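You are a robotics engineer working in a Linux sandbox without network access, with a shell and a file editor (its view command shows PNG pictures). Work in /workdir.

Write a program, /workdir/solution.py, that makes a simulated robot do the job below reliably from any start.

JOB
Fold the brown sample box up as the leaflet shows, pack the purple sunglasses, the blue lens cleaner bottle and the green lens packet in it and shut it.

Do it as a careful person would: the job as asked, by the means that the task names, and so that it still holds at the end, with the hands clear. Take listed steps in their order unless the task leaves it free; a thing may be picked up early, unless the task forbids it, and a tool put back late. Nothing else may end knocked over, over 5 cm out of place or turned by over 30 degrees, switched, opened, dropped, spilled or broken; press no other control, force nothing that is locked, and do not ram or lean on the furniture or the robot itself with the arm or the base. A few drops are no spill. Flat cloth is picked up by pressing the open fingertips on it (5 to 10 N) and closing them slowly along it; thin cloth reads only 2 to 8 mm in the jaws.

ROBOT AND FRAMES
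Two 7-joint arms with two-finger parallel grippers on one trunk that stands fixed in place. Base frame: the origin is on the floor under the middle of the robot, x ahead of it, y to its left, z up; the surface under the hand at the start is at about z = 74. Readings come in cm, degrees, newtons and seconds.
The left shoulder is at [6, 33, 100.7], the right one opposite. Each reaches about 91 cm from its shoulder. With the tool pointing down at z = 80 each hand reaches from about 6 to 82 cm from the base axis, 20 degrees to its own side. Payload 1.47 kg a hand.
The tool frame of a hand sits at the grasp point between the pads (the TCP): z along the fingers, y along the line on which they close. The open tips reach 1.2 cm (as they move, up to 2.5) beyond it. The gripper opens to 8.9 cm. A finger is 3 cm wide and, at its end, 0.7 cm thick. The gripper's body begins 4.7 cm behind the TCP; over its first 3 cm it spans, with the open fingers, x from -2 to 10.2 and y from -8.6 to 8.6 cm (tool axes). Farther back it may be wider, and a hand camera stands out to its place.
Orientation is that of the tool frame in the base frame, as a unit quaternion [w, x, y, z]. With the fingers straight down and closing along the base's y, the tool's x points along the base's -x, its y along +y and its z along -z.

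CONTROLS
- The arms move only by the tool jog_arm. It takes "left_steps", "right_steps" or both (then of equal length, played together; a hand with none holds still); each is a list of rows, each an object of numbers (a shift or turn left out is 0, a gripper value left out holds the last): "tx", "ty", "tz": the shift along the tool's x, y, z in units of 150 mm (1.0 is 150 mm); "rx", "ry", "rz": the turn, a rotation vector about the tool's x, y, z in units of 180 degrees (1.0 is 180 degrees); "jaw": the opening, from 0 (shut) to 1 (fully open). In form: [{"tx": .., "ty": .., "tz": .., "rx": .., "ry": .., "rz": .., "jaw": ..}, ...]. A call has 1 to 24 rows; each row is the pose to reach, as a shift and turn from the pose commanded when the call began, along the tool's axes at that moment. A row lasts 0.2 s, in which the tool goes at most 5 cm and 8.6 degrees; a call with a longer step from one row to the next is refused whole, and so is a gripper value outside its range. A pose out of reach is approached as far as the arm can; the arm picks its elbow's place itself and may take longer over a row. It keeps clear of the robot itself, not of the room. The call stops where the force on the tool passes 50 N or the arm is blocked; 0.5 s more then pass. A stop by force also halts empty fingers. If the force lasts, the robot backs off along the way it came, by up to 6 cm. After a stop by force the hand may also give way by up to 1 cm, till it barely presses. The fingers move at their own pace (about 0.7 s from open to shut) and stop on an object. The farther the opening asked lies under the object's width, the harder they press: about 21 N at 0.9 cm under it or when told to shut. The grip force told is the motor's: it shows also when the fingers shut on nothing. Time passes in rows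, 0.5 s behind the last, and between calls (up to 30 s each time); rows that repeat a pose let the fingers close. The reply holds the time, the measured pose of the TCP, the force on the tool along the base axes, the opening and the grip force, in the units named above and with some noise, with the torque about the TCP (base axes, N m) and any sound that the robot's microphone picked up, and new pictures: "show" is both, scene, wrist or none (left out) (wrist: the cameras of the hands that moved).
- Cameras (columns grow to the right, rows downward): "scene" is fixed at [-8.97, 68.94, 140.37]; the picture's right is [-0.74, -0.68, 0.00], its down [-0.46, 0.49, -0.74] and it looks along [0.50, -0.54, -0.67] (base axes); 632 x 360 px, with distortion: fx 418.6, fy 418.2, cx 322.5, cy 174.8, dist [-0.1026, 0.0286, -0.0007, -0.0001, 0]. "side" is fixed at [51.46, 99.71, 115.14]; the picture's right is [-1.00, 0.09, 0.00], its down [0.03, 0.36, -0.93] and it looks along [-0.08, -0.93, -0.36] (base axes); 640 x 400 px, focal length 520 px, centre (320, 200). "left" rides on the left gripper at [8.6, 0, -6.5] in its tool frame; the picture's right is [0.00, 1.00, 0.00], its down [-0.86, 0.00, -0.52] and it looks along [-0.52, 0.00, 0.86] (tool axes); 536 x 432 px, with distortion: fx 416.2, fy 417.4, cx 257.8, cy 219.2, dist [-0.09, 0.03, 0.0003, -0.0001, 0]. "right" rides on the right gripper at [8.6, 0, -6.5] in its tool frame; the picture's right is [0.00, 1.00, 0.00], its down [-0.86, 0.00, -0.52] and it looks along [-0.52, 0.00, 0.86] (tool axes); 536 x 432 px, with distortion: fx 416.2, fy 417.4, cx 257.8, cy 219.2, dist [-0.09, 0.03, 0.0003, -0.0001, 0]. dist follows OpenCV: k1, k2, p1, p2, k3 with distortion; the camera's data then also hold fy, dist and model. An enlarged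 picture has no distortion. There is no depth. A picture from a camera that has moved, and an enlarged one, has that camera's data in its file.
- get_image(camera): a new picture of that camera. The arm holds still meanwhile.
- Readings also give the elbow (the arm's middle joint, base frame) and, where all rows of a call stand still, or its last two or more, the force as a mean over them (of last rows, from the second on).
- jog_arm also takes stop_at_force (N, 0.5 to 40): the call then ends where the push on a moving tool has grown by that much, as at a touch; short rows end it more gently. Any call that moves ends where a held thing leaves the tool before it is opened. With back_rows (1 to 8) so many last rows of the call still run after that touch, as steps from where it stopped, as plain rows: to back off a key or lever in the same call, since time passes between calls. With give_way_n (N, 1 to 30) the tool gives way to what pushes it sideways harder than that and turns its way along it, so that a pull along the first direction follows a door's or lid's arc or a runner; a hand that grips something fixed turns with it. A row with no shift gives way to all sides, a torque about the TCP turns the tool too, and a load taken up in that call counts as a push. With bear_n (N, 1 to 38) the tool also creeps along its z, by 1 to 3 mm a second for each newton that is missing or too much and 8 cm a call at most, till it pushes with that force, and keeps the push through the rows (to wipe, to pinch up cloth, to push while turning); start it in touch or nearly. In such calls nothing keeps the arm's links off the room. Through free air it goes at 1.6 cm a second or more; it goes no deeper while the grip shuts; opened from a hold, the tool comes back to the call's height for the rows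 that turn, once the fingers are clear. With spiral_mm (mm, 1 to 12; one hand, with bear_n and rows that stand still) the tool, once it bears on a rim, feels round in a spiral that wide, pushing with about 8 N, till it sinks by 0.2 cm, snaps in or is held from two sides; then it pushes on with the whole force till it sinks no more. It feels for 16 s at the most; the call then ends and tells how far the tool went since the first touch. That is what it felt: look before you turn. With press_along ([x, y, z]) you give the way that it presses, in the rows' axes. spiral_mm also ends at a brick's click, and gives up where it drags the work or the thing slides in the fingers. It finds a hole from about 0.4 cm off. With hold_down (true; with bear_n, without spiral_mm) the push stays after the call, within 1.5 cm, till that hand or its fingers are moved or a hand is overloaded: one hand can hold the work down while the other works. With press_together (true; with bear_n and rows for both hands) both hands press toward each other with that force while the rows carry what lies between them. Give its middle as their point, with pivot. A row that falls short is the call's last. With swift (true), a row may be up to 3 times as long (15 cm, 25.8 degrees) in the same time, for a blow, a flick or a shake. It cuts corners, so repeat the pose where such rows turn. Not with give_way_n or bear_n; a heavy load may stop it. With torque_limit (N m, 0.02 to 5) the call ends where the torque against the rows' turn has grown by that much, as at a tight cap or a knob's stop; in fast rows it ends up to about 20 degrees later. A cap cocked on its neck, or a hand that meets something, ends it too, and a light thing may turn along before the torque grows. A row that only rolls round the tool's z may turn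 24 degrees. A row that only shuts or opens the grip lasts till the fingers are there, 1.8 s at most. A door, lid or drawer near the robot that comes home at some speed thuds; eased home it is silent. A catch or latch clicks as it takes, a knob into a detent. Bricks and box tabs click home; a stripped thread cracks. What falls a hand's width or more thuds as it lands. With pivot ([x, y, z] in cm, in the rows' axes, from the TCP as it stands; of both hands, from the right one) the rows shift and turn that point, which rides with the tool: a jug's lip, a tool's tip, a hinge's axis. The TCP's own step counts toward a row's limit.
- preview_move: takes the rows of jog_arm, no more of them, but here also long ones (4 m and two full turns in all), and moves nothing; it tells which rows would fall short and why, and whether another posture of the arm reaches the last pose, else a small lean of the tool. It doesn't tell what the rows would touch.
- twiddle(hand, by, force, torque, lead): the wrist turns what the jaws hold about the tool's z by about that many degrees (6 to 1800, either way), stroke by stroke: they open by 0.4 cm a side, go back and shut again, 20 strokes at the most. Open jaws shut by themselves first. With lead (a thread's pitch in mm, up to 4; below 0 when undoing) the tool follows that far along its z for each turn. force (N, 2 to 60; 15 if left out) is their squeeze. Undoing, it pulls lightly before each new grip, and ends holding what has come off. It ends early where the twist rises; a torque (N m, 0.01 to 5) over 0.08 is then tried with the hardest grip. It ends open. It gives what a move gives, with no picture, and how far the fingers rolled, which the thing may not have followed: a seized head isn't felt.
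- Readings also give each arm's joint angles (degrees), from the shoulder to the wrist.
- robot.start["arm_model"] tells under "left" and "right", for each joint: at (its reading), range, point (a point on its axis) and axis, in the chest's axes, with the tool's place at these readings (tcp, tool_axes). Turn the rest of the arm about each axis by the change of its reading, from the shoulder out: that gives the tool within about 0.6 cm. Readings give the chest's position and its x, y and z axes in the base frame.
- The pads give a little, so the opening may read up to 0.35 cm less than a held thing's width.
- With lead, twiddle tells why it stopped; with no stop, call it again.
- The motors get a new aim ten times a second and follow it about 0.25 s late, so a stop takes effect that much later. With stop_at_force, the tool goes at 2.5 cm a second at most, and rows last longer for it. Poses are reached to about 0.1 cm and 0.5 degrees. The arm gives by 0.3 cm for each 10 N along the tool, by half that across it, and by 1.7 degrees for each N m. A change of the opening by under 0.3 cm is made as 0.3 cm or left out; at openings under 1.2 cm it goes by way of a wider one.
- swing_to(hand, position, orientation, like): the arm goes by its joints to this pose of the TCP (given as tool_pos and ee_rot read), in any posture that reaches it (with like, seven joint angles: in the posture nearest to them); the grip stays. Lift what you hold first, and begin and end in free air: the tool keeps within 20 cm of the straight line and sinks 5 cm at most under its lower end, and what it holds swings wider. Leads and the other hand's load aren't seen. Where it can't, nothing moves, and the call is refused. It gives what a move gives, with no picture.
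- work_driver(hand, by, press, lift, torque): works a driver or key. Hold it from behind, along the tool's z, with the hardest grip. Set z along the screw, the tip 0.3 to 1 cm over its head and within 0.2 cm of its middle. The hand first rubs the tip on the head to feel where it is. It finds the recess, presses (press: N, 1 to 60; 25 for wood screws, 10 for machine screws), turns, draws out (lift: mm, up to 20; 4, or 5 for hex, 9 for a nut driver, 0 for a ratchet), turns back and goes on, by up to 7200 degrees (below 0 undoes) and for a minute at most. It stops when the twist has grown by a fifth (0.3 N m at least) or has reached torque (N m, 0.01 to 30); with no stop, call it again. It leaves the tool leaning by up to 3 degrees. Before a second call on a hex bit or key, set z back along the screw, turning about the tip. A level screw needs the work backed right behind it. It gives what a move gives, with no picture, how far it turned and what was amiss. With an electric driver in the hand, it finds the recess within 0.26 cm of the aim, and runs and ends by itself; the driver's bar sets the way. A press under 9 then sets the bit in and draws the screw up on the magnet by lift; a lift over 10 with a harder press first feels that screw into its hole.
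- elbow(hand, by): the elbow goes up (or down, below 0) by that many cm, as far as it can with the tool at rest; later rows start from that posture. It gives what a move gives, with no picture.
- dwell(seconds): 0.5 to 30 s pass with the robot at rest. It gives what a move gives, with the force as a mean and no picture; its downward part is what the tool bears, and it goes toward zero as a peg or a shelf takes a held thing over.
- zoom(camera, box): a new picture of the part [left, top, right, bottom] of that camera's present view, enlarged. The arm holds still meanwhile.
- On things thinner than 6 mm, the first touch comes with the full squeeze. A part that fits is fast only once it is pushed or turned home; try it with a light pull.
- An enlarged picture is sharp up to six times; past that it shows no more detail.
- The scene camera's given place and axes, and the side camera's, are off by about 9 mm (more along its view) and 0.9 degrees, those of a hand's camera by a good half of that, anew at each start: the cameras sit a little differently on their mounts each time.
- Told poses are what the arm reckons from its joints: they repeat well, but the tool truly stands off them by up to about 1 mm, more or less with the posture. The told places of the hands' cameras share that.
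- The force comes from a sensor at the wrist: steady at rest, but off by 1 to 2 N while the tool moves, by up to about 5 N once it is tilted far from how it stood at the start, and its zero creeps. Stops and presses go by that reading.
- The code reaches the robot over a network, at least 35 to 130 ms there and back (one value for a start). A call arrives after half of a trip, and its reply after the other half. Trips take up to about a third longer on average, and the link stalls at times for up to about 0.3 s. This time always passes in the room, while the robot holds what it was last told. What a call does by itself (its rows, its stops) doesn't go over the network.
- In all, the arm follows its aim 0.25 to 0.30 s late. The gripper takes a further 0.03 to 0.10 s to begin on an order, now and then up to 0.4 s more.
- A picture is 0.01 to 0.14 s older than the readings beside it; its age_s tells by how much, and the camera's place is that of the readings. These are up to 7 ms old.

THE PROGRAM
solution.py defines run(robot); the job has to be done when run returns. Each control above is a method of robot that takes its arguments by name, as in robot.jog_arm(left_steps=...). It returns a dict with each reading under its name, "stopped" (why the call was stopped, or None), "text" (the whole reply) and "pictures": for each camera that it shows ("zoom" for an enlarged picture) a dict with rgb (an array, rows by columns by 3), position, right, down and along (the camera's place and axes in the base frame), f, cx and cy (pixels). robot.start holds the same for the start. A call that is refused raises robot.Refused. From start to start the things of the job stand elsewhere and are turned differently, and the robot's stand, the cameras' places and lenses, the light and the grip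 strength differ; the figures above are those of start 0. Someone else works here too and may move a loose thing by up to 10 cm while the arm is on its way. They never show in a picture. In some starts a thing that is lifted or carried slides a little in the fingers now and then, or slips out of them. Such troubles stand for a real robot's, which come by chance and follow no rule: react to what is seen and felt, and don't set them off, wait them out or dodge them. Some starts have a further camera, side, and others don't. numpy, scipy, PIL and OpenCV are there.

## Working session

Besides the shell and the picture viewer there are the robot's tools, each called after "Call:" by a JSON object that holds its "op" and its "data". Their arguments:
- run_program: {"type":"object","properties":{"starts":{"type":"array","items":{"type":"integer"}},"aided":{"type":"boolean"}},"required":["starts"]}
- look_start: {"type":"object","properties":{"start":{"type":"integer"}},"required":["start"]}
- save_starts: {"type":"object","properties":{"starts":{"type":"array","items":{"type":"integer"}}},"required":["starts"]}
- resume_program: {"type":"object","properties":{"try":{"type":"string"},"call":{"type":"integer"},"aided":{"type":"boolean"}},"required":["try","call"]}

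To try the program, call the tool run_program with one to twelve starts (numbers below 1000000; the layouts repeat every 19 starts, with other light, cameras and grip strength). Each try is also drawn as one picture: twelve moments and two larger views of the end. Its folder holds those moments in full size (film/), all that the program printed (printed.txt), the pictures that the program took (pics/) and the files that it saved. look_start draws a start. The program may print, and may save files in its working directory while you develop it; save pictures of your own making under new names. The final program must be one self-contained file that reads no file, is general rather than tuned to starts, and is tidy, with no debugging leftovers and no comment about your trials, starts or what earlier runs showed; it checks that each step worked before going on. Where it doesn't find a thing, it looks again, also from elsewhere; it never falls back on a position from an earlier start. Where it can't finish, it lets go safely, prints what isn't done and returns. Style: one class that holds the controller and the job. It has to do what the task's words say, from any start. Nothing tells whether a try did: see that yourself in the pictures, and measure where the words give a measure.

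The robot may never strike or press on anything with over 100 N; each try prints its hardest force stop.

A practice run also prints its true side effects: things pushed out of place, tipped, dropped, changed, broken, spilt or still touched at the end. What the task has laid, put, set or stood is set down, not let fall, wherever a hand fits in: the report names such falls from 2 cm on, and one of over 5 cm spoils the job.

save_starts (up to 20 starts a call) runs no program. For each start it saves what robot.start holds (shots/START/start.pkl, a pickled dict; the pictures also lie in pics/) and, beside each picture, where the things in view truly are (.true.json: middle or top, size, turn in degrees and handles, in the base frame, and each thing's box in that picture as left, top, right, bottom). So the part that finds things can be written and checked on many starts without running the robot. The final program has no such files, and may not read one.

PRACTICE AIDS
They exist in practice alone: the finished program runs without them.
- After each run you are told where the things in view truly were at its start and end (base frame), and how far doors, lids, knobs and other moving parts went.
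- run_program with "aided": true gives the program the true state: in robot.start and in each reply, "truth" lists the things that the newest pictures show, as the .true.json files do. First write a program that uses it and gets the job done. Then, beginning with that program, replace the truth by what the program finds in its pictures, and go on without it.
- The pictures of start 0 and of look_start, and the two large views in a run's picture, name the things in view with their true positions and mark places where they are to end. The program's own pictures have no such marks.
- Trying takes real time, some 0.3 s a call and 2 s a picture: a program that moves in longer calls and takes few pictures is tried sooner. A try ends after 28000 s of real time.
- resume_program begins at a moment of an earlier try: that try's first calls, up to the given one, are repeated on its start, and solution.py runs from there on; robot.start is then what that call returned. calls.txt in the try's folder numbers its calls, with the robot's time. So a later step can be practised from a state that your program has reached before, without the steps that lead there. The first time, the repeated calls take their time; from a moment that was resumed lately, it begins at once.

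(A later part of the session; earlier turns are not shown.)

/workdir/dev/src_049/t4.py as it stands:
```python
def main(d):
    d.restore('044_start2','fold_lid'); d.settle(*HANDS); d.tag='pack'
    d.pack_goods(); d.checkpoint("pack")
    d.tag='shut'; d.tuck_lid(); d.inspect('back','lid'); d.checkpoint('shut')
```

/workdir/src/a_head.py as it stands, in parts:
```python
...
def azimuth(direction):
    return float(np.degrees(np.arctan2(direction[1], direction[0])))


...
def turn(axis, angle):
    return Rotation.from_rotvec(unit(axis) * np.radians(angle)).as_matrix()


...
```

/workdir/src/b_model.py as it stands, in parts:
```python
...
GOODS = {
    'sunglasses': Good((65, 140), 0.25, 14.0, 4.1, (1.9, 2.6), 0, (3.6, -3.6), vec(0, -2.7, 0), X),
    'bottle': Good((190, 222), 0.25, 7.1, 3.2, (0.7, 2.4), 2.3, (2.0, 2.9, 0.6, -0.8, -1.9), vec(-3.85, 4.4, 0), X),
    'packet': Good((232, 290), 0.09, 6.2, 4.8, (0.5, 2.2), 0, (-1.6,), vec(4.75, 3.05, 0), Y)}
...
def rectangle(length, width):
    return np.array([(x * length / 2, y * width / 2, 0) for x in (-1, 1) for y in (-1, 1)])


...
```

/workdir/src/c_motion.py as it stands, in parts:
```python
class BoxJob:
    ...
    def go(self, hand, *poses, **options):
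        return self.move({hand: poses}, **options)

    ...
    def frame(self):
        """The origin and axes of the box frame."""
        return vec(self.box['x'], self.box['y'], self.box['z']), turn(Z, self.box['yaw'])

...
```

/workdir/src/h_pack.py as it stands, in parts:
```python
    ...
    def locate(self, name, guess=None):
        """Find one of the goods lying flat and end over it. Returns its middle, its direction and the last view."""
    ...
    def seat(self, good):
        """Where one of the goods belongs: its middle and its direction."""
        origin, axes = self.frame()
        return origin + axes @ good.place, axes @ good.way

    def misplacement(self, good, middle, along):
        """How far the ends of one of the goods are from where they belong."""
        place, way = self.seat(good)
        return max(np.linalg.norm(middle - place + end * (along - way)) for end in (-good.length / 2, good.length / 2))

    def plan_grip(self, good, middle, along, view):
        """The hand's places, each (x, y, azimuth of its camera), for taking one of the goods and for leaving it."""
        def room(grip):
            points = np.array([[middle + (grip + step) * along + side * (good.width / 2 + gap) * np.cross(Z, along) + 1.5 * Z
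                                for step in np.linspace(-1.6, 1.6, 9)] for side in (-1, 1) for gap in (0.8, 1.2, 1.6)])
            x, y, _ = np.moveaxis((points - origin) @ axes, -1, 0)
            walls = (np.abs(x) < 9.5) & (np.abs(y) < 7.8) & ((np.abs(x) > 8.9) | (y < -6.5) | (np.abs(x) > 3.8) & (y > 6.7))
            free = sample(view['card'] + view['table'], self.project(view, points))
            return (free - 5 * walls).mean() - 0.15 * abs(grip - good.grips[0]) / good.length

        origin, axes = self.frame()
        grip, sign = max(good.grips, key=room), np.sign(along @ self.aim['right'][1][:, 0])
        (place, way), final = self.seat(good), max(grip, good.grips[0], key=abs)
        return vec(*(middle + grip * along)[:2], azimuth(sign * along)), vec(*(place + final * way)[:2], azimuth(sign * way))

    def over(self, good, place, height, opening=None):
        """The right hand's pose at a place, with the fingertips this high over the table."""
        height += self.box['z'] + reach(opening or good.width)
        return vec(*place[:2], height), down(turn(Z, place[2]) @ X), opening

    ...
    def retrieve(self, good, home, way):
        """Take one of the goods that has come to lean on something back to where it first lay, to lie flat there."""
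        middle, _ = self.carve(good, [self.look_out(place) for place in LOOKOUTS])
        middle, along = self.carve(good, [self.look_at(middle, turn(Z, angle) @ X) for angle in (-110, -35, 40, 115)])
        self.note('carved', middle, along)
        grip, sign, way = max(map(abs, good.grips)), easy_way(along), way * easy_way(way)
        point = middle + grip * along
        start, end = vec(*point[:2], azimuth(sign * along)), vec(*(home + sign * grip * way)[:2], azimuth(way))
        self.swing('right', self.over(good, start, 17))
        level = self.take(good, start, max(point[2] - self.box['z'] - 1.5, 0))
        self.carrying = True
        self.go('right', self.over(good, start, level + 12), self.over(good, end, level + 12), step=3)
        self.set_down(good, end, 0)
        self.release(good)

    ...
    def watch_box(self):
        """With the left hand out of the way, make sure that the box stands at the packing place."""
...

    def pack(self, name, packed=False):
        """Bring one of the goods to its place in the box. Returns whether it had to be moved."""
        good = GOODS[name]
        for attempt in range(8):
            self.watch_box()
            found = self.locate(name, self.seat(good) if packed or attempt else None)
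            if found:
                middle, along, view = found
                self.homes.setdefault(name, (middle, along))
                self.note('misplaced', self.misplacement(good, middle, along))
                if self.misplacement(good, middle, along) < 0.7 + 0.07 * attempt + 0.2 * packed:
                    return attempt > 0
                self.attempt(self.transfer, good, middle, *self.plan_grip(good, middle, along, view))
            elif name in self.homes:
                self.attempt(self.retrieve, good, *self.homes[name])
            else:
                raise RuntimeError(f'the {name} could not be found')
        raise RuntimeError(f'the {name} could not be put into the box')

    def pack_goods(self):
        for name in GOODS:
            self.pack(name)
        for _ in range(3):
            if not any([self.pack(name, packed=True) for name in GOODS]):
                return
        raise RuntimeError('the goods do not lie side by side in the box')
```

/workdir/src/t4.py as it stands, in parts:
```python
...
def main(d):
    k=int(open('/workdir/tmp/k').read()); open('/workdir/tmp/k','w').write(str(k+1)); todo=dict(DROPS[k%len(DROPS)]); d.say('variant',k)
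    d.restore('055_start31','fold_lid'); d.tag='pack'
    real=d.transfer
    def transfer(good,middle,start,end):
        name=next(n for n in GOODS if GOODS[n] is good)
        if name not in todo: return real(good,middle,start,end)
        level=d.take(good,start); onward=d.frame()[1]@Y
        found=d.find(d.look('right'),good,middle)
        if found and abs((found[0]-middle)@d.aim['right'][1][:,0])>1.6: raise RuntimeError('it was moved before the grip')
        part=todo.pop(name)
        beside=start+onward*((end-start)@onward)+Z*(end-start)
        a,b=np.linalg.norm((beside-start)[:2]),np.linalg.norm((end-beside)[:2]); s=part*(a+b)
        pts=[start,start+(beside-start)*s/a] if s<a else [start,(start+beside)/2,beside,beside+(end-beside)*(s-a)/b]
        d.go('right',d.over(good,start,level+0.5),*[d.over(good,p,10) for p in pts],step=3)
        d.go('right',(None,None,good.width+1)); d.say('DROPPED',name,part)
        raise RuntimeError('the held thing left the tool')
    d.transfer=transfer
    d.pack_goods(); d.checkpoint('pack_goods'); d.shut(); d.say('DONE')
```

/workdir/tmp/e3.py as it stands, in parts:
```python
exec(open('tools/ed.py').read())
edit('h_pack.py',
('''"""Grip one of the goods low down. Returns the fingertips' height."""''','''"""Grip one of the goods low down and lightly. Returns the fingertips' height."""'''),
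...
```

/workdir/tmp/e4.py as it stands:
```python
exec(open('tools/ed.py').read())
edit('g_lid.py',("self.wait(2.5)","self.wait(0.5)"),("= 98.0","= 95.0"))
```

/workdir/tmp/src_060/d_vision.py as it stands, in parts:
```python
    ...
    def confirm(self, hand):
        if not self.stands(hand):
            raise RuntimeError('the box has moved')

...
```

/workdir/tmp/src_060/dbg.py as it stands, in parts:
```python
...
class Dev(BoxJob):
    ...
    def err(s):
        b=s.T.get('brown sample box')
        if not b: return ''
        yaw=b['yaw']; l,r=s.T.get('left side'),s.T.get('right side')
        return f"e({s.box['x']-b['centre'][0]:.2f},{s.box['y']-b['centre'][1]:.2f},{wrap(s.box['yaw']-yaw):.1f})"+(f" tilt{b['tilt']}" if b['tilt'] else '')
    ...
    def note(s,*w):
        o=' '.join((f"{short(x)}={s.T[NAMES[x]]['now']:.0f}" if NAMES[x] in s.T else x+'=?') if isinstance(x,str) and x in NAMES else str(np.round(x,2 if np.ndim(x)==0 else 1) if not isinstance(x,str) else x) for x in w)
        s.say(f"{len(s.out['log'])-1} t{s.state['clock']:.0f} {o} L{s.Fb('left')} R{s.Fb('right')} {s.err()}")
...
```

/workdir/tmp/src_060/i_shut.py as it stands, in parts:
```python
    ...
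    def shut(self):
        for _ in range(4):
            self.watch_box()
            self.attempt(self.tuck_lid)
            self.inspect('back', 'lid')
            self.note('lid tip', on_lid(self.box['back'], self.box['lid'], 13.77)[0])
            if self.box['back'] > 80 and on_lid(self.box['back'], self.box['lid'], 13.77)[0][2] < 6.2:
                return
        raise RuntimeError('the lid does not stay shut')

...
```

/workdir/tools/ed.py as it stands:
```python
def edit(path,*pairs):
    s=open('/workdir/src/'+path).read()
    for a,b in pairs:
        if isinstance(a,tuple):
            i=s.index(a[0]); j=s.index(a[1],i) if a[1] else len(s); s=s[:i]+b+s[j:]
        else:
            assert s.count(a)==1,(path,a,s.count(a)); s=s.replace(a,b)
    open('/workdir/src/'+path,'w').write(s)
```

```bash
cd /workdir && python3 - <<'E'
exec(open('tools/ed.py').read())
edit('h_pack.py',
("    def plan_grip(self",'''    def inside(self, good, middle, along):
        """Whether one of the goods lies within the walls of the box."""
        origin, axes = self.frame()
        outline = middle + along * good.cap / 2 + rectangle(good.length + good.cap, good.width) @ turn(Z, azimuth(along)).T
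        return (np.abs((outline - origin) @ axes)[:, :2] < (9.1, 7.2)).all()

    def plan_grip(self'''),
(("    def pack(self","    def pack_goods("),'''    def pack(self, name, packed=False):
        """Bring one of the goods to its place; it may stay elsewhere in the box if the fingers cannot get at it there.

        Returns whether it had to be moved.
        """
        good, stuck = GOODS[name], False
        for attempt in range(8):
            self.watch_box()
            found = self.locate(name, self.seat(good) if packed or attempt else None)
            if found:
                middle, along, view = found
                self.homes.setdefault(name, (middle, along))
                self.note('misplaced', self.misplacement(good, middle, along))
                if self.misplacement(good, middle, along) < 0.7 + 0.07 * attempt + 0.2 * packed:
                    return attempt > 0
                inside = self.inside(good, middle, along)
                if inside and stuck:
                    return False
                stuck = not self.attempt(self.transfer, good, middle, *self.plan_grip(good, middle, along, view)) and inside
            elif name in self.homes:
                self.attempt(self.retrieve, good, *self.homes[name])
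            else:
                raise RuntimeError(f'the {name} could not be found')
        raise RuntimeError(f'the {name} could not be put into the box')

'''))
E
sed -i "s/d.checkpoint('pack_goods'); //" src/t4.py; echo 1 > tmp/k; tools/b.sh t4 && cat > tools/dl.sh <<'E'
#!/bin/bash
cd /workdir; for g in "$@"; do for r in runs/$g*; do echo == $r; grep -v "fit#\|[0-9] held \|carried\|^  seen .*None" $r/log.txt | sed 's/ L\[.*//;s/err(.*score/sc/;s/true in box //' | cut -c1-110 | grep -v "^[0-9]* t[0-9]* \(up\|61\|70\|84\|guided\|pressed\|misplaced\)" | uniq -f2; done; done
E
chmod +x tools/dl.sh
```

```text
(no output)
```

Call:
{"op": "resume_program", "data": {"try": "055_start31", "call": 276, "aided": true}}

```text
start 31: the program ran to its end; ended at 691 s after 106 calls; force stops 0; side effects: sample shades was dropped, not set down; purple sunglasses was let fall 6 cm into its place; picture: runs/064_start31/film.png
truly, at the start (base frame, cm): brown sample box middle [41.1, 20.2, 74.1], turned -124.0 degrees; purple sunglasses middle [45.7, -18.7, 76.3], turned -84.0 degrees; brown sample box inside top [41.2, 20.1, 74.3], turned -124.0 degrees; blue lens cleaner bottle middle [36.9, -14.9, 75.6], turned -81.0 degrees; green lens packet middle [37.6, -23.4, 75.4], turned -90.0 degrees; purple sunglasses outer arm middle [46.7, -18.9, 74.8], turned to 0.6 degrees (shut 0.0, open 86.0); goods tray middle [40.8, -19.1, 74.5], turned -85.0 degrees; brown sample box back wall middle [49.1, 14.8, 74.1], turned to -0.0 degrees (shut 90.0, open 0.0); brown sample box right side middle [34.7, 10.7, 74.1], turned to 0.0 degrees (shut 90.0, open 0.0); brown sample box front wall middle [33.0, 25.6, 74.1], turned to -0.0 degrees (shut 90.0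, open 0.0); brown sample box left side middle [47.4, 29.7, 74.1], turned to 0.0 degrees (shut 90.0, open 0.0); brown sample box right back ear middle [42.7, 5.4, 74.1], turned to 0.0 degrees (shut 90.0, open 0.0); brown sample box wall top middle [30.9, 27.1, 74.1], turned to -0.0 degrees (shut 90.0, open 0.0); brown sample box left back ear middle [55.4, 24.3, 74.1], turned to 0.0 degrees (shut 90.0, open 0.0); brown sample box right front ear middle [26.5, 16.3, 74.1], turned to -0.0 degrees (shut 90.0, open 0.0); brown sample box right lid wing middle [51.2, 1.0, 74.1], turned to 0.0 degrees (shut 90.0, open 0.0)
truly, at the end (base frame, cm): brown sample box middle [38.4, 12.1, 74.1], turned -91.0 degrees; purple sunglasses middle [33.6, 3.5, 78.0], turned -80.0 degrees; brown sample box inside top [38.5, 12.1, 74.3], turned -91.0 degrees; blue lens cleaner bottle middle [36.9, -14.9, 75.6], turned -81.0 degrees; green lens packet middle [37.6, -23.4, 75.4], turned -90.0 degrees; purple sunglasses inner arm middle [34.8, 4.2, 78.7], turned to 0.2 degrees (shut 0.0, open 86.0); purple sunglasses outer arm middle [37.1, 3.4, 78.4], turned to 16.8 degrees (shut 0.0, open 86.0); brown sample box right side middle [38.3, 2.9, 76.4], turned to 89.5 degrees (shut 90.0, open 0.0); brown sample box wall top middle [31.3, 12.2, 78.7], turned to 87.6 degrees (shut 90.0, open 0.0); brown sample box right lid wing middle [53.7, 3.2, 82.9], turned to 91.5 degrees (shut 90.0, open 0.0); brown sample box right back ear middle [45.2, 5.4, 76.4], turned to 94.4 degrees (shut 90.0, open 0.0); brown sample box inner wall middle [31.7, 12.2, 76.5], turned to 91.5 degrees (shut 90.0, open 0.0); brown sample box front wall middle [30.9, 12.2, 76.4], turned to 89.4 degrees (shut 90.0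, open 0.0); brown sample box left lid wing middle [53.9, 20.5, 82.9], turned to 93.6 degrees (shut 90.0, open 0.0); brown sample box back wall middle [47.5, 12.0, 75.6], turned to 39.2 degrees (shut 90.0, open 0.0); brown sample box lid middle [54.6, 11.9, 81.4], turned to -0.0 degrees (shut 90.0, open 0.0)
truly, parts that move: purple sunglasses outer arm turns from 0 (shut) to 86 (open) degrees: 0.6 at the start, 0.6 to 17.2 on the way, 16.8 at the end; brown sample box back wall turns from 90 (shut) to 0 (open) degrees: -0 at the start, -0 to 39.3 on the way, 39.2 at the end; brown sample box right side turns from 90 (shut) to 0 (open) degrees: 0 at the start, 0 to 89.6 on the way, 89.5 at the end; brown sample box front wall turns from 90 (shut) to 0 (open) degrees: -0 at the start, -0 to 89.4 on the way, 89.4 at the end; brown sample box left side turns from 90 (shut) to 0 (open) degrees: 0 at the start, 0 to 90.4 on the way, 90.4 at the end; brown sample box right back ear turns from 90 (shut) to 0 (open) degrees: 0 at the start, 0 to 94.4 on the way, 94.4 at the end; brown sample box wall top turns from 90 (shut) to 0 (open) degrees: -0 at the start, -0 to 87.6 on the way, 87.6 at the end; brown sample box left back ear turns from 90 (shut) to 0 (open) degrees: 0 at the start, 0 to 92.6 on the way, 92.6 at the end
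transfer is broken off: the held thing left the tool
transfer is broken off: a finger came down on something
transfer is broken off: a finger came down on something
transfer is broken off: a finger came down on something
transfer is broken off: a finger came down on something
transfer is broken off: a finger came down on something
transfer is broken off: a finger came down on something
transfer is broken off: a finger came down on something
RuntimeError('the sunglasses could not be put into the box')
```

Call:
{"op": "resume_program", "data": {"try": "055_start31", "call": 276, "aided": true}}

```text
start 31: the program ran to its end; ended at 805 s after 171 calls; force stops 0; side effects: sample lenses was dropped, not set down; sample shades was dropped, not set down; sample cleaner was dropped, not set down; purple sunglasses was let fall 8 cm into its place; blue lens cleaner bottle was let fall 9 cm into its place; green lens packet was let fall 10 cm into its place; picture: runs/065_start31/film.png
truly, at the start (base frame, cm): brown sample box middle [41.1, 20.2, 74.1], turned -124.0 degrees; purple sunglasses middle [45.7, -18.7, 76.3], turned -84.0 degrees; brown sample box inside top [41.2, 20.1, 74.3], turned -124.0 degrees; blue lens cleaner bottle middle [36.9, -14.9, 75.6], turned -81.0 degrees; green lens packet middle [37.6, -23.4, 75.4], turned -90.0 degrees; purple sunglasses outer arm middle [46.7, -18.9, 74.8], turned to 0.6 degrees (shut 0.0, open 86.0); goods tray middle [40.8, -19.1, 74.5], turned -85.0 degrees; brown sample box back wall middle [49.1, 14.8, 74.1], turned to -0.0 degrees (shut 90.0, open 0.0); brown sample box right side middle [34.7, 10.7, 74.1], turned to 0.0 degrees (shut 90.0, open 0.0); brown sample box front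 wall middle [33.0, 25.6, 74.1], turned to -0.0 degrees (shut 90.0, open 0.0); brown sample box left side middle [47.4, 29.7, 74.1], turned to 0.0 degrees (shut 90.0, open 0.0); brown sample box right back ear middle [42.7, 5.4, 74.1], turned to 0.0 degrees (shut 90.0, open 0.0); brown sample box wall top middle [30.9, 27.1, 74.1], turned to -0.0 degrees (shut 90.0, open 0.0); brown sample box left back ear middle [55.4, 24.3, 74.1], turned to 0.0 degrees (shut 90.0, open 0.0); brown sample box right front ear middle [26.5, 16.3, 74.1], turned to -0.0 degrees (shut 90.0, open 0.0); brown sample box right lid wing middle [51.2, 1.0, 74.1], turned to 0.0 degrees (shut 90.0, open 0.0)
truly, at the end (base frame, cm): brown sample box middle [37.8, 12.1, 74.1], turned -91.0 degrees; purple sunglasses middle [35.3, 11.5, 76.3], turned -79.0 degrees; brown sample box inside top [38.0, 12.1, 74.3], turned -91.0 degrees; blue lens cleaner bottle middle [42.5, 14.7, 75.4], turned 178.0 degrees; green lens packet middle [40.9, 7.2, 75.2], turned -98.0 degrees; brown sample box left lid wing middle [38.5, 20.7, 76.8], turned to 93.6 degrees (shut 90.0, open 0.0); brown sample box right lid wing middle [38.1, 3.5, 76.8], turned to 91.5 degrees (shut 90.0, open 0.0); brown sample box left side middle [38.0, 21.3, 76.4], turned to 90.4 degrees (shut 90.0, open 0.0); brown sample box right side middle [37.6, 3.0, 76.4], turned to 89.6 degrees (shut 90.0, open 0.0); brown sample box left back ear middle [45.0, 18.6, 76.4], turned to 90.4 degrees (shut 90.0, open 0.0); brown sample box right back ear middle [44.7, 5.3, 76.4], turned to 90.3 degrees (shut 90.0, open 0.0); brown sample box lid middle [38.5, 12.1, 78.5], turned to 93.6 degrees (shut 90.0, open 0.0); brown sample box wall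 top middle [30.7, 12.3, 78.7], turned to 87.5 degrees (shut 90.0, open 0.0); brown sample box back wall middle [45.3, 12.0, 76.4], turned to 87.3 degrees (shut 90.0, open 0.0); brown sample box lid flap middle [31.6, 12.3, 76.6], turned to 86.0 degrees (shut 90.0, open 0.0); brown sample box inner wall middle [31.1, 12.3, 76.5], turned to 91.6 degrees (shut 90.0, open 0.0)
truly, parts that move: purple sunglasses outer arm turns from 0 (shut) to 86 (open) degrees: 0.6 at the start, 0.1 to 4.8 on the way, 0.9 at the end; brown sample box back wall turns from 90 (shut) to 0 (open) degrees: -0 at the start, -0 to 90.6 on the way, 87.3 at the end; brown sample box right side turns from 90 (shut) to 0 (open) degrees: 0 at the start, 0 to 89.6 on the way, 89.6 at the end; brown sample box front wall turns from 90 (shut) to 0 (open) degrees: -0 at the start, -0 to 89.6 on the way, 89.3 at the end; brown sample box left side turns from 90 (shut) to 0 (open) degrees: 0 at the start, 0 to 90.4 on the way, 90.4 at the end; brown sample box right back ear turns from 90 (shut) to 0 (open) degrees: 0 at the start, 0 to 94.4 on the way, 90.3 at the end; brown sample box wall top turns from 90 (shut) to 0 (open) degrees: -0 at the start, -0 to 87.6 on the way, 87.5 at the end; brown sample box left back ear turns from 90 (shut) to 0 (open) degrees: 0 at the start, 0 to 92.6 on the way, 90.4 at the end
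transfer is broken off: the held thing left the tool
transfer is broken off: stopped in row 2 (right hand): the held thing left the tool; the commanded pose is now the measured one
transfer is broken off: it was moved before the grip
transfer is broken off: the held thing left the tool
transfer is broken off: the held thing left the tool
transfer is broken off: a finger came down on something
```

```bash
cd /workdir && tools/dl.sh 064 065
```

```text
== runs/064_start31
variant 1
  seen#2 sunglasses sc 0.87 0.13 [30.6  7.9  2.2] yaw 7 tilt 1
10 t582 gripped 0.36 4.12 15.8
DROPPED sunglasses 0.8
13 t587 TROUBLE transfer the held thing left the tool
  seen#5 sunglasses sc 0.56 0.16 [ 8.7 -4.5  3.9] yaw 10 tilt 78
  seen#6 sunglasses sc 0.82 0.18 [ 8.7 -4.5  3.9] yaw 10 tilt 78
  seen#7 sunglasses sc 0.87 0.20 [ 8.7 -4.5  3.9] yaw 10 tilt 78
26 t600 TROUBLE transfer a finger came down on something
  seen#9 sunglasses sc 0.56 0.16 [ 8.7 -4.5  3.9] yaw 10 tilt 78
  seen#10 sunglasses sc 0.82 0.18 [ 8.7 -4.5  3.9] yaw 10 tilt 78
  seen#11 sunglasses sc 0.87 0.20 [ 8.7 -4.5  3.9] yaw 10 tilt 78
39 t616 TROUBLE transfer a finger came down on something
  seen#13 sunglasses sc 0.56 0.16 [ 8.7 -4.5  3.9] yaw 11 tilt 78
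  seen#14 sunglasses sc 0.82 0.18 [ 8.7 -4.5  3.9] yaw 11 tilt 78
  seen#15 sunglasses sc 0.86 0.20 [ 8.7 -4.5  3.9] yaw 11 tilt 78
52 t631 TROUBLE transfer a finger came down on something
  seen#17 sunglasses sc 0.56 0.16 [ 8.7 -4.5  3.9] yaw 11 tilt 78
  seen#18 sunglasses sc 0.82 0.18 [ 8.7 -4.5  3.9] yaw 11 tilt 78
  seen#19 sunglasses sc 0.87 0.19 [ 8.7 -4.5  3.9] yaw 11 tilt 78
65 t645 TROUBLE transfer a finger came down on something
  seen#21 sunglasses sc 0.56 0.16 [ 8.7 -4.5  3.9] yaw 11 tilt 78
  seen#22 sunglasses sc 0.82 0.18 [ 8.7 -4.5  3.9] yaw 11 tilt 78
  seen#23 sunglasses sc 0.87 0.20 [ 8.7 -4.5  3.9] yaw 11 tilt 78
78 t659 TROUBLE transfer a finger came down on something
  seen#25 sunglasses sc 0.56 0.16 [ 8.8 -4.5  3.9] yaw 11 tilt 78
  seen#26 sunglasses sc 0.82 0.18 [ 8.8 -4.5  3.9] yaw 11 tilt 78
  seen#27 sunglasses sc 0.87 0.19 [ 8.8 -4.5  3.9] yaw 11 tilt 78
91 t674 TROUBLE transfer a finger came down on something
  seen#29 sunglasses sc 0.56 0.15 [ 8.7 -4.6  3.9] yaw 11 tilt 78
  seen#30 sunglasses sc 0.82 0.18 [ 8.7 -4.6  3.9] yaw 11 tilt 78
  seen#31 sunglasses sc 0.87 0.20 [ 8.7 -4.6  3.9] yaw 11 tilt 78
104 t687 TROUBLE transfer a finger came down on something
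Traceback (most recent call last):
  File "solution.py", line 1536, in run
    try: main(d)
  File "solution.py", line 1559, in main
    d.pack_goods(); d.shut(); d.say('DONE')
    ~~~~~~~~~~~~^^
  File "solution.py", line 1390, in pack_goods
    self.pack(name)
  File "solution.py", line 1386, in pack
    raise RuntimeError(f'the {name} could not be put into the box')
RuntimeError: the sunglasses could not be put into the box

== runs/065_start31
variant 2
  seen#2 sunglasses sc 0.88 0.13 [30.6  7.9  2.2] yaw 7 tilt 1
10 t582 gripped 0.39 4.12 16.4
DROPPED sunglasses 1.0
13 t588 TROUBLE transfer the held thing left the tool
  seen#5 sunglasses sc 0.84 0.18 [2.  1.7 2.2] yaw -28 tilt 83
  seen#6 sunglasses sc 0.82 0.17 [2.  1.7 2.2] yaw -28 tilt 83
   !! 29 stopped in row 1 (right hand): the held thing left the tool; the commanded pose is now the measured o
31 t611 gripped 0.17 2.64 17.5
   !! 33 stopped in row 2 (right hand): the held thing left the tool; the commanded pose is now the measured o
33 t612 TROUBLE transfer stopped in row 2 (right hand): the held thing left the tool; the commanded pose is no
   !! 34 stopped in row 3 (right hand): the held thing left the tool; the commanded pose is now the measured o
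  seen#9 sunglasses sc 0.71 0.18 [1.8 1.4 2.2] yaw -23 tilt 83
  seen#10 sunglasses sc 0.70 0.17 [1.8 1.4 2.2] yaw -23 tilt 83
  seen#13 bottle sc 0.85 0.17 [27.  -0.7  1.5] yaw 10 tilt 0
53 t638 gripped 0.4 3.24 16.8
54 t638 TROUBLE transfer it was moved before the grip
  seen#18 bottle sc 0.85 0.17 [26.4  4.8  1.5] yaw 7 tilt 0
69 t662 gripped 0.41 3.2 17.0
DROPPED bottle 0.92
73 t670 TROUBLE transfer the held thing left the tool
  seen#21 bottle sc 0.84 0.17 [-0.2  4.6  1.3] yaw 88 tilt 0
  seen#22 bottle sc 0.83 0.17 [-0.2  4.6  1.3] yaw 88 tilt 0
86 t685 gripped 0.17 3.2 18.3
91 t696 set down 0.21 3.2
  seen#26 bottle sc 0.83 0.17 [-2.7  4.6  1.3] yaw 89 tilt 0
  seen#29 packet sc 0.84 0.32 [35.4  0.   1.3] yaw 1 tilt 0
108 t716 gripped 0.42 4.72 15.8
   !! 111 heard: thud
DROPPED packet 1.0
111 t722 TROUBLE transfer the held thing left the tool
  seen#32 packet sc 0.83 0.28 [4.9 3.1 1.1] yaw -7 tilt 0
  seen#34 sunglasses sc 0.68 0.17 [ 0.6 -2.5  2.2] yaw 12 tilt 83
  seen#35 sunglasses sc 0.76 0.17 [ 0.6 -2.5  2.2] yaw 12 tilt 83
126 t738 TROUBLE transfer a finger came down on something
  seen#37 sunglasses sc 0.67 0.17 [ 0.6 -2.5  2.2] yaw 12 tilt 83
  seen#38 sunglasses sc 0.77 0.18 [ 0.6 -2.5  2.2] yaw 12 tilt 83
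  seen#40 bottle sc 0.83 0.17 [-2.7  4.6  1.3] yaw -90 tilt 0
  seen#42 packet sc 0.83 0.28 [4.9 3.1 1.1] yaw -7 tilt 0
164 t791 released back=87 lid=94 flap=86 lw=94 rw=92
171 t805 lid tip [ 0.  -6.1  5. ]
DONE
```

```bash
cd /workdir && python3 - <<'E'
exec(open('tools/ed.py').read())
edit('h_pack.py',
(("        good, stuck = GOODS[name], False","    def pack_goods("),'''        good, failed_at = GOODS[name], None
        for attempt in range(8):
            self.watch_box()
            found = self.locate(name, self.seat(good) if packed or attempt else None)
            if found:
                middle, along, view = found
                self.homes.setdefault(name, (middle, along))
                self.note('misplaced', self.misplacement(good, middle, along))
                if self.misplacement(good, middle, along) < 0.7 + 0.07 * attempt + 0.2 * packed:
                    return attempt > 0
                if failed_at is None or np.linalg.norm(middle - failed_at) > 0.6:
                    done = self.attempt(self.transfer, good, middle, *self.plan_grip(good, middle, along, view))
                    failed_at = None if done else middle
                    continue
                if self.inside(good, middle, along):
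                    return False
            if name not in self.homes:
                raise RuntimeError(f'the {name} could not be found')
            self.attempt(self.retrieve, good, *self.homes[name])
            failed_at = None
        raise RuntimeError(f'the {name} could not be put into the box')

'''))
E
sed -i "s/^DROPS=.*/DROPS=[dict(sunglasses=0.8,bottle=0.8,packet=0.85),dict(sunglasses=0.7,bottle=0.5,packet=0.92),dict(sunglasses=0.2,bottle=0.3,packet=0.7)]/" src/t4.py; echo 0 > tmp/k; tools/b.sh t4
```

```text
(no output)
```

Call:
{"op": "resume_program", "data": {"try": "055_start31", "call": 276, "aided": true}}

```text
start 31: the program ran to its end; ended at 903 s after 244 calls; force stops 0; side effects: none; picture: runs/066_start31/film.png
truly, at the start (base frame, cm): brown sample box middle [41.1, 20.2, 74.1], turned -124.0 degrees; purple sunglasses middle [45.7, -18.7, 76.3], turned -84.0 degrees; brown sample box inside top [41.2, 20.1, 74.3], turned -124.0 degrees; blue lens cleaner bottle middle [36.9, -14.9, 75.6], turned -81.0 degrees; green lens packet middle [37.6, -23.4, 75.4], turned -90.0 degrees; purple sunglasses outer arm middle [46.7, -18.9, 74.8], turned to 0.6 degrees (shut 0.0, open 86.0); goods tray middle [40.8, -19.1, 74.5], turned -85.0 degrees; brown sample box back wall middle [49.1, 14.8, 74.1], turned to -0.0 degrees (shut 90.0, open 0.0); brown sample box right side middle [34.7, 10.7, 74.1], turned to 0.0 degrees (shut 90.0, open 0.0); brown sample box front wall middle [33.0, 25.6, 74.1], turned to -0.0 degrees (shut 90.0, open 0.0); brown sample box left side middle [47.4, 29.7, 74.1], turned to 0.0 degrees (shut 90.0, open 0.0); brown sample box right back ear middle [42.7, 5.4, 74.1], turned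 to 0.0 degrees (shut 90.0, open 0.0); brown sample box wall top middle [30.9, 27.1, 74.1], turned to -0.0 degrees (shut 90.0, open 0.0); brown sample box left back ear middle [55.4, 24.3, 74.1], turned to 0.0 degrees (shut 90.0, open 0.0); brown sample box right front ear middle [26.5, 16.3, 74.1], turned to -0.0 degrees (shut 90.0, open 0.0); brown sample box right lid wing middle [51.2, 1.0, 74.1], turned to 0.0 degrees (shut 90.0, open 0.0)
truly, at the end (base frame, cm): brown sample box middle [38.0, 12.1, 74.1], turned -91.0 degrees; purple sunglasses middle [36.0, 10.2, 74.8], turned -99.0 degrees; brown sample box inside top [38.1, 12.1, 74.3], turned -91.0 degrees; blue lens cleaner bottle middle [42.9, 14.8, 75.4], turned -179.0 degrees; green lens packet middle [41.1, 7.3, 75.2], turned 89.0 degrees; brown sample box left lid wing middle [38.4, 20.7, 77.7], turned to 93.6 degrees (shut 90.0, open 0.0); brown sample box right lid wing middle [38.2, 3.4, 77.7], turned to 90.0 degrees (shut 90.0, open 0.0); brown sample box left side middle [38.1, 21.2, 76.4], turned to 90.4 degrees (shut 90.0, open 0.0); brown sample box right side middle [37.9, 2.9, 76.4], turned to 89.5 degrees (shut 90.0, open 0.0); brown sample box lid middle [38.7, 12.1, 79.4], turned to 87.4 degrees (shut 90.0, open 0.0); brown sample box left back ear middle [45.1, 18.6, 76.4], turned to 89.5 degrees (shut 90.0, open 0.0); brown sample box right back ear middle [45.0, 5.4, 76.4], turned to 89.7 degrees (shut 90.0, open 0.0); brown sample box wall top middle [30.9, 12.1, 78.7], turned to 87.5 degrees (shut 90.0, open 0.0); brown sample box lid flap middle [31.7, 12.1, 78.3], turned to 90.2 degrees (shut 90.0, open 0.0); brown sample box back wall middle [45.5, 12.0, 76.4], turned to 86.7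 degrees (shut 90.0, open 0.0); brown sample box inner wall middle [31.2, 12.1, 76.5], turned to 91.6 degrees (shut 90.0, open 0.0)
truly, parts that move: purple sunglasses outer arm turns from 0 (shut) to 86 (open) degrees: 0.6 at the start, -0 to 16.8 on the way, 8 at the end; brown sample box back wall turns from 90 (shut) to 0 (open) degrees: -0 at the start, -0 to 90.7 on the way, 86.7 at the end; brown sample box right side turns from 90 (shut) to 0 (open) degrees: 0 at the start, 0 to 89.6 on the way, 89.5 at the end; brown sample box front wall turns from 90 (shut) to 0 (open) degrees: -0 at the start, -0 to 89.7 on the way, 89.3 at the end; brown sample box left side turns from 90 (shut) to 0 (open) degrees: 0 at the start, 0 to 90.4 on the way, 90.4 at the end; brown sample box right back ear turns from 90 (shut) to 0 (open) degrees: 0 at the start, 0 to 94.4 on the way, 89.7 at the end; brown sample box wall top turns from 90 (shut) to 0 (open) degrees: -0 at the start, -0 to 87.6 on the way, 87.5 at the end; brown sample box left back ear turns from 90 (shut) to 0 (open) degrees: 0 at the start, 0 to 93.6 on the way, 89.5 at the end
transfer is broken off: the held thing left the tool
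transfer is broken off: the grip missed
transfer is broken off: it was moved before the grip
transfer is broken off: it was moved before the grip
transfer is broken off: the held thing left the tool
transfer is broken off: the held thing left the tool
transfer is broken off: a finger came down on something
```

Call:
{"op": "resume_program", "data": {"try": "055_start31", "call": 276, "aided": true}}

```text
start 31: the program ran to its end; ended at 816 s after 173 calls; force stops 0; side effects: sample lenses was dropped, not set down; green lens packet was let fall 8 cm into its place; picture: runs/067_start31/film.png
truly, at the start (base frame, cm): brown sample box middle [41.1, 20.2, 74.1], turned -124.0 degrees; purple sunglasses middle [45.7, -18.7, 76.3], turned -84.0 degrees; brown sample box inside top [41.2, 20.1, 74.3], turned -124.0 degrees; blue lens cleaner bottle middle [36.9, -14.9, 75.6], turned -81.0 degrees; green lens packet middle [37.6, -23.4, 75.4], turned -90.0 degrees; purple sunglasses outer arm middle [46.7, -18.9, 74.8], turned to 0.6 degrees (shut 0.0, open 86.0); goods tray middle [40.8, -19.1, 74.5], turned -85.0 degrees; brown sample box back wall middle [49.1, 14.8, 74.1], turned to -0.0 degrees (shut 90.0, open 0.0); brown sample box right side middle [34.7, 10.7, 74.1], turned to 0.0 degrees (shut 90.0, open 0.0); brown sample box front wall middle [33.0, 25.6, 74.1], turned to -0.0 degrees (shut 90.0, open 0.0); brown sample box left side middle [47.4, 29.7, 74.1], turned to 0.0 degrees (shut 90.0, open 0.0); brown sample box right back ear middle [42.7, 5.4, 74.1], turned to 0.0 degrees (shut 90.0, open 0.0); brown sample box wall top middle [30.9, 27.1, 74.1], turned to -0.0 degrees (shut 90.0, open 0.0); brown sample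 box left back ear middle [55.4, 24.3, 74.1], turned to 0.0 degrees (shut 90.0, open 0.0); brown sample box right front ear middle [26.5, 16.3, 74.1], turned to -0.0 degrees (shut 90.0, open 0.0); brown sample box right lid wing middle [51.2, 1.0, 74.1], turned to 0.0 degrees (shut 90.0, open 0.0)
truly, at the end (base frame, cm): brown sample box middle [34.0, -15.1, 75.2], turned -90.0 degrees; purple sunglasses middle [31.5, -14.9, 77.2], turned 91.0 degrees; brown sample box inside top [34.1, -15.1, 75.4], turned -90.0 degrees; blue lens cleaner bottle middle [38.5, -12.1, 76.5], turned 180.0 degrees; green lens packet middle [37.2, -23.2, 77.8], turned 89.0 degrees; brown sample box left lid wing middle [49.4, -6.5, 84.0], turned to 93.6 degrees (shut 90.0, open 0.0); brown sample box lid flap middle [55.6, -15.1, 88.6], turned to 49.3 degrees (shut 90.0, open 0.0); brown sample box lid middle [50.2, -15.1, 82.5], turned to -0.0 degrees (shut 90.0, open 0.0); brown sample box left back ear middle [40.9, -8.5, 77.5], turned to 92.5 degrees (shut 90.0, open 0.0); brown sample box left side middle [34.0, -5.9, 77.5], turned to 90.4 degrees (shut 90.0, open 0.0); brown sample box right lid wing middle [49.3, -23.8, 84.0], turned to 91.5 degrees (shut 90.0, open 0.0); brown sample box back wall middle [43.1, -15.1, 76.7], turned to 39.3 degrees (shut 90.0, open 0.0); brown sample box wall top middle [26.9, -15.0, 79.8], turned to 87.5 degrees (shut 90.0, open 0.0); brown sample box right back ear middle [40.8, -21.7, 77.5], turned to 94.4 degrees (shut 90.0, open 0.0); brown sample box inner wall middle [27.2, -15.0, 77.6], turned to 91.5 degrees (shut 90.0, open 0.0); brown sample box front wall middle [26.5, -15.0, 77.5], turned to 89.4 degrees (shut 90.0, open 0.0)
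truly, parts that move: purple sunglasses outer arm turns from 0 (shut) to 86 (open) degrees: 0.6 at the start, 0.3 to 1.4 on the way, 0.7 at the end; brown sample box back wall turns from 90 (shut) to 0 (open) degrees: -0 at the start, -0 to 39.3 on the way, 39.3 at the end; brown sample box right side turns from 90 (shut) to 0 (open) degrees: 0 at the start, 0 to 90 on the way, 90 at the end; brown sample box front wall turns from 90 (shut) to 0 (open) degrees: -0 at the start, -0 to 89.4 on the way, 89.4 at the end; brown sample box left side turns from 90 (shut) to 0 (open) degrees: 0 at the start, 0 to 90.4 on the way, 90.4 at the end; brown sample box right back ear turns from 90 (shut) to 0 (open) degrees: 0 at the start, 0 to 94.4 on the way, 94.4 at the end; brown sample box wall top turns from 90 (shut) to 0 (open) degrees: -0 at the start, -0 to 87.6 on the way, 87.5 at the end; brown sample box left back ear turns from 90 (shut) to 0 (open) degrees: 0 at the start, 0 to 92.6 on the way, 92.5 at the end
transfer is broken off: the held thing left the tool
transfer is broken off: it was moved before the grip
transfer is broken off: the held thing left the tool
transfer is broken off: the held thing left the tool
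RuntimeError('the box was lost from sight')
```

```bash
cd /workdir && tools/dl.sh 066 067 | grep -v '!!\|^  File\|~~~\|^    '
```

```text
== runs/066_start31
variant 0
  seen#2 sunglasses sc 0.88 0.13 [30.6  7.9  2.2] yaw 7 tilt 1
10 t582 gripped 0.38 4.12 16.5
DROPPED sunglasses 0.8
13 t587 TROUBLE transfer the held thing left the tool
  seen#5 sunglasses sc 0.56 0.16 [ 8.7 -4.7  3.9] yaw 10 tilt 78
  seen#6 sunglasses sc 0.82 0.18 [ 8.7 -4.7  3.9] yaw 10 tilt 78
  seen#7 sunglasses sc 0.87 0.21 [ 8.7 -4.7  3.9] yaw 10 tilt 78
33 t611 gripped -0.11 1.68 15.0
38 t622 set down 0.26 1.68
  seen#11 sunglasses sc 0.87 0.18 [ 1.5 -3.4  0.6] yaw 9 tilt 161
  seen#12 sunglasses sc 0.86 0.19 [ 1.5 -3.4  0.6] yaw 9 tilt 161
57 t645 gripped 0.44 1.52 0.1
57 t645 TROUBLE transfer the grip missed
  seen#14 sunglasses sc 0.93 0.21 [ 1.9 -2.   0.6] yaw -8 tilt 161
  seen#15 sunglasses sc 0.92 0.22 [ 1.9 -2.   0.6] yaw -8 tilt 161
70 t663 gripped 0.18 4.36 27.5
71 t663 TROUBLE transfer it was moved before the grip
  seen#18 sunglasses sc 0.92 0.22 [ 1.9 -2.   0.6] yaw -7 tilt 161
  seen#19 sunglasses sc 0.93 0.22 [ 1.9 -2.   0.6] yaw -7 tilt 161
  seen#22 bottle sc 0.85 0.17 [26.8 -0.9  1.5] yaw 10 tilt 0
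90 t686 gripped 0.41 3.24 16.9
91 t686 TROUBLE transfer it was moved before the grip
  seen#27 bottle sc 0.85 0.17 [26.1  4.7  1.5] yaw 6 tilt 0
106 t708 gripped 0.39 3.2 18.8
DROPPED bottle 0.8
110 t716 TROUBLE transfer the held thing left the tool
  seen#30 bottle sc 0.85 0.17 [3.1 4.5 1.3] yaw -88 tilt 0
  seen#31 bottle sc 0.82 0.18 [3.1 4.5 1.3] yaw -88 tilt 0
123 t732 gripped 0.13 3.2 18.4
128 t742 set down 0.23 3.2
  seen#35 bottle sc 0.83 0.16 [0.  4.6 1.3] yaw -90 tilt 0
141 t758 gripped 0.16 3.2 16.5
146 t768 set down 0.26 3.2
  seen#40 bottle sc 0.83 0.16 [-2.8  4.6  1.3] yaw -90 tilt 0
  seen#43 packet sc 0.85 0.32 [35.4 -0.1  1.3] yaw 1 tilt 0
163 t789 gripped 0.42 4.72 15.7
DROPPED packet 0.85
166 t794 TROUBLE transfer the held thing left the tool
  seen#46 packet sc 0.87 0.40 [15.1  2.5  0.8] yaw -11 tilt 180
  seen#47 packet sc 0.91 0.40 [15.1  2.5  0.8] yaw -11 tilt 180
179 t811 gripped -0.09 4.72 15.5
184 t822 set down 0.48 4.72
  seen#51 packet sc 0.80 0.37 [4.6 3.2 1.1] yaw 0 tilt 180
  seen#53 sunglasses sc 0.92 0.22 [ 1.9 -2.   0.6] yaw -7 tilt 161
  seen#54 sunglasses sc 0.93 0.21 [ 1.9 -2.   0.6] yaw -7 tilt 161
199 t838 TROUBLE transfer a finger came down on something
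  seen#56 sunglasses sc 0.92 0.21 [ 1.9 -2.   0.6] yaw -7 tilt 161
  seen#57 sunglasses sc 0.93 0.22 [ 1.9 -2.   0.6] yaw -7 tilt 161
  seen#59 bottle sc 0.83 0.18 [-2.9  4.9  1.3] yaw -88 tilt 0
  seen#61 packet sc 0.79 0.37 [4.6 3.2 1.1] yaw 0 tilt 180
237 t889 released back=87 lid=87 flap=90 lw=94 rw=90
244 t903 lid tip [ 0. -6.  6.]
DONE
== runs/067_start31
variant 1
  seen#2 sunglasses sc 0.87 0.13 [30.6  7.9  2.2] yaw 7 tilt 1
10 t582 gripped 0.4 4.12 16.0
DROPPED sunglasses 0.7
13 t587 TROUBLE transfer the held thing left the tool
  seen#7 sunglasses sc 0.85 0.12 [14.2 -2.9  1.7] yaw -60 tilt 1
28 t608 gripped -0.09 4.12 16.8
34 t623 set down 0.41 4.12
  seen#11 sunglasses sc 0.86 0.12 [-0.2 -2.6  2. ] yaw 1 tilt 1
  seen#14 bottle sc 0.86 0.17 [26.9 -0.9  1.5] yaw 10 tilt 0
51 t645 gripped 0.42 3.24 16.5
52 t645 TROUBLE transfer it was moved before the grip
  seen#19 bottle sc 0.84 0.18 [26.3  4.7  1.5] yaw 7 tilt 0
67 t669 gripped 0.4 3.2 16.7
DROPPED bottle 0.5
70 t675 TROUBLE transfer the held thing left the tool
  seen#24 bottle sc 0.87 0.17 [14.   3.7  1. ] yaw 89 tilt 0
85 t694 gripped -0.12 3.2 16.1
90 t706 set down 0.51 3.2
  seen#28 bottle sc 0.83 0.17 [-3.   4.4  1.3] yaw -90 tilt 0
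  seen#31 packet sc 0.84 0.32 [35.4  0.   1.3] yaw 1 tilt 0
107 t725 gripped 0.42 4.72 15.5
DROPPED packet 0.92
110 t730 TROUBLE transfer the held thing left the tool
141 t764 carved [41.3  5.5 78.9] [ 1. -0.  0.]
154 t787 gripped 2.88 2.08 13.9
157 t800 set down 4.26 2.08
ack (most recent call last):
RuntimeError: the box was lost from sight
```

```bash
cd /workdir && grep -h "lid tip" runs/05[358]*/log.txt runs/06*/log.txt 2>/dev/null | sed 's/ L\[.*//' | awk '{print $NF}' | tr -d ']' | sort -n | tr '\n' ' '; python3 - <<'E'
exec(open('tools/ed.py').read())
edit('h_pack.py',
(("        good, failed_at = GOODS[name], None","    def pack_goods("),'''        good, failures = GOODS[name], []
        for attempt in range(8):
            self.watch_box()
            found = self.locate(name, self.seat(good) if packed or attempt else None)
            if not found:
                if name not in self.homes:
                    raise RuntimeError(f'the {name} could not be found')
                self.attempt(self.retrieve, good, *self.homes[name])
                failures = []
                continue
            middle, along, view = found
            self.homes.setdefault(name, (middle, along))
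            self.note('misplaced', self.misplacement(good, middle, along))
            if self.misplacement(good, middle, along) < 0.7 + 0.07 * attempt + 0.2 * packed:
                return attempt > 0
            failed_here = sum(np.linalg.norm(middle - place) < 0.6 for place in failures)
            if failed_here > 1 and self.inside(good, middle, along):
                return False
            if failed_here % 2:
                done = self.attempt(self.retrieve, good, *self.homes[name])
            else:
                done = self.attempt(self.transfer, good, middle, *self.plan_grip(good, middle, along, view))
            failures = [] if done else failures + [middle]
        raise RuntimeError(f'the {name} could not be put into the box')

'''),
("""        self.go('right', self.over(good, start, level + 12), self.over(good, end, level + 12), step=3)
""","""        self.go('right', self.over(good, start, level + 4), step=2)
        self.confirm('left')
        self.go('right', self.over(good, start, level + 12), self.over(good, end, level + 12), step=3)
"""))
E
```

```text
          4.4 4.9 4.9 5.1 5.1 5.1 5.1 5.1 5.1 5.2 5.2 6. 
```

```bash
cd /workdir && sed -i 's/13.77)\[0\]\[2\] < 6.2/13.77)[0][2] < 5.6/' src/i_shut.py && grep -c "< 5.6" src/i_shut.py && sed -i "s/^DROPS=.*/DROPS=[dict(sunglasses=0.8),dict(sunglasses=0.2,bottle=0.6,packet=0.92)]/; s/d.say('DONE')/d.say('DONE'); d.attempt(d.tuck_lid); d.inspect('back','lid'); d.note('again','back','lid','flap')/" src/t4.py; echo 0 > tmp/k; tools/b.sh t4
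```

```text
1
```

Call:
{"op": "resume_program", "data": {"try": "055_start31", "call": 276, "aided": true}}

```text
start 31: the program ran to its end; ended at 907 s after 221 calls; force stops 0; side effects: none; picture: runs/068_start31/film.png
truly, at the start (base frame, cm): brown sample box middle [41.1, 20.2, 74.1], turned -124.0 degrees; purple sunglasses middle [45.7, -18.7, 76.3], turned -84.0 degrees; brown sample box inside top [41.2, 20.1, 74.3], turned -124.0 degrees; blue lens cleaner bottle middle [36.9, -14.9, 75.6], turned -81.0 degrees; green lens packet middle [37.6, -23.4, 75.4], turned -90.0 degrees; purple sunglasses outer arm middle [46.7, -18.9, 74.8], turned to 0.6 degrees (shut 0.0, open 86.0); goods tray middle [40.8, -19.1, 74.5], turned -85.0 degrees; brown sample box back wall middle [49.1, 14.8, 74.1], turned to -0.0 degrees (shut 90.0, open 0.0); brown sample box right side middle [34.7, 10.7, 74.1], turned to 0.0 degrees (shut 90.0, open 0.0); brown sample box front wall middle [33.0, 25.6, 74.1], turned to -0.0 degrees (shut 90.0, open 0.0); brown sample box left side middle [47.4, 29.7, 74.1], turned to 0.0 degrees (shut 90.0, open 0.0); brown sample box right back ear middle [42.7, 5.4, 74.1], turned to 0.0 degrees (shut 90.0, open 0.0); brown sample box wall top middle [30.9, 27.1, 74.1], turned to -0.0 degrees (shut 90.0, open 0.0); brown sample box left back ear middle [55.4, 24.3, 74.1], turned to 0.0 degrees (shut 90.0, open 0.0); brown sample box right front ear middle [26.5, 16.3, 74.1], turned to -0.0 degrees (shut 90.0, open 0.0); brown sample box right lid wing middle [51.2, 1.0, 74.1], turned to 0.0 degrees (shut 90.0, open 0.0)
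truly, at the end (base frame, cm): brown sample box middle [37.8, 12.1, 74.1], turned -92.0 degrees; purple sunglasses middle [35.2, 12.4, 76.1], turned -91.0 degrees; brown sample box inside top [38.0, 12.1, 74.3], turned -92.0 degrees; blue lens cleaner bottle middle [42.4, 14.4, 75.4], turned 178.0 degrees; green lens packet middle [41.1, 7.2, 75.2], turned -92.0 degrees; brown sample box left lid wing middle [38.6, 20.7, 76.7], turned to 93.1 degrees (shut 90.0, open 0.0); brown sample box right lid wing middle [38.1, 3.4, 76.7], turned to 91.5 degrees (shut 90.0, open 0.0); brown sample box left side middle [38.1, 21.2, 76.4], turned to 90.4 degrees (shut 90.0, open 0.0); brown sample box right side middle [37.6, 2.9, 76.4], turned to 89.5 degrees (shut 90.0, open 0.0); brown sample box left back ear middle [45.1, 18.5, 76.4], turned to 89.4 degrees (shut 90.0, open 0.0); brown sample box right back ear middle [44.7, 5.3, 76.4], turned to 89.4 degrees (shut 90.0, open 0.0); brown sample box lid middle [38.5, 12.1, 78.4], turned to 94.5 degrees (shut 90.0, open 0.0); brown sample box wall top middle [30.7, 12.3, 78.7], turned to 87.5 degrees (shut 90.0, open 0.0); brown sample box back wall middle [45.3, 11.9, 76.4], turned to 87.3 degrees (shut 90.0, open 0.0); brown sample box lid flap middle [31.6, 12.3, 76.4], turned to 85.1 degrees (shut 90.0, open 0.0); brown sample box inner wall middle [31.1, 12.3, 76.5], turned to 91.6 degrees (shut 90.0, open 0.0)
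truly, parts that move: purple sunglasses outer arm turns from 0 (shut) to 86 (open) degrees: 0.6 at the start, 0.3 to 18.1 on the way, 0.7 at the end; brown sample box back wall turns from 90 (shut) to 0 (open) degrees: -0 at the start, -0 to 90.7 on the way, 87.3 at the end; brown sample box right side turns from 90 (shut) to 0 (open) degrees: 0 at the start, 0 to 89.6 on the way, 89.5 at the end; brown sample box front wall turns from 90 (shut) to 0 (open) degrees: -0 at the start, -0 to 89.4 on the way, 89.3 at the end; brown sample box left side turns from 90 (shut) to 0 (open) degrees: 0 at the start, 0 to 90.4 on the way, 90.4 at the end; brown sample box right back ear turns from 90 (shut) to 0 (open) degrees: 0 at the start, 0 to 94.4 on the way, 89.4 at the end; brown sample box wall top turns from 90 (shut) to 0 (open) degrees: -0 at the start, -0 to 87.6 on the way, 87.5 at the end; brown sample box left back ear turns from 90 (shut) to 0 (open) degrees: 0 at the start, 0 to 92.9 on the way, 89.4 at the end
transfer is broken off: the held thing left the tool
transfer is broken off: a finger came down on something
transfer is broken off: it was moved before the grip
```

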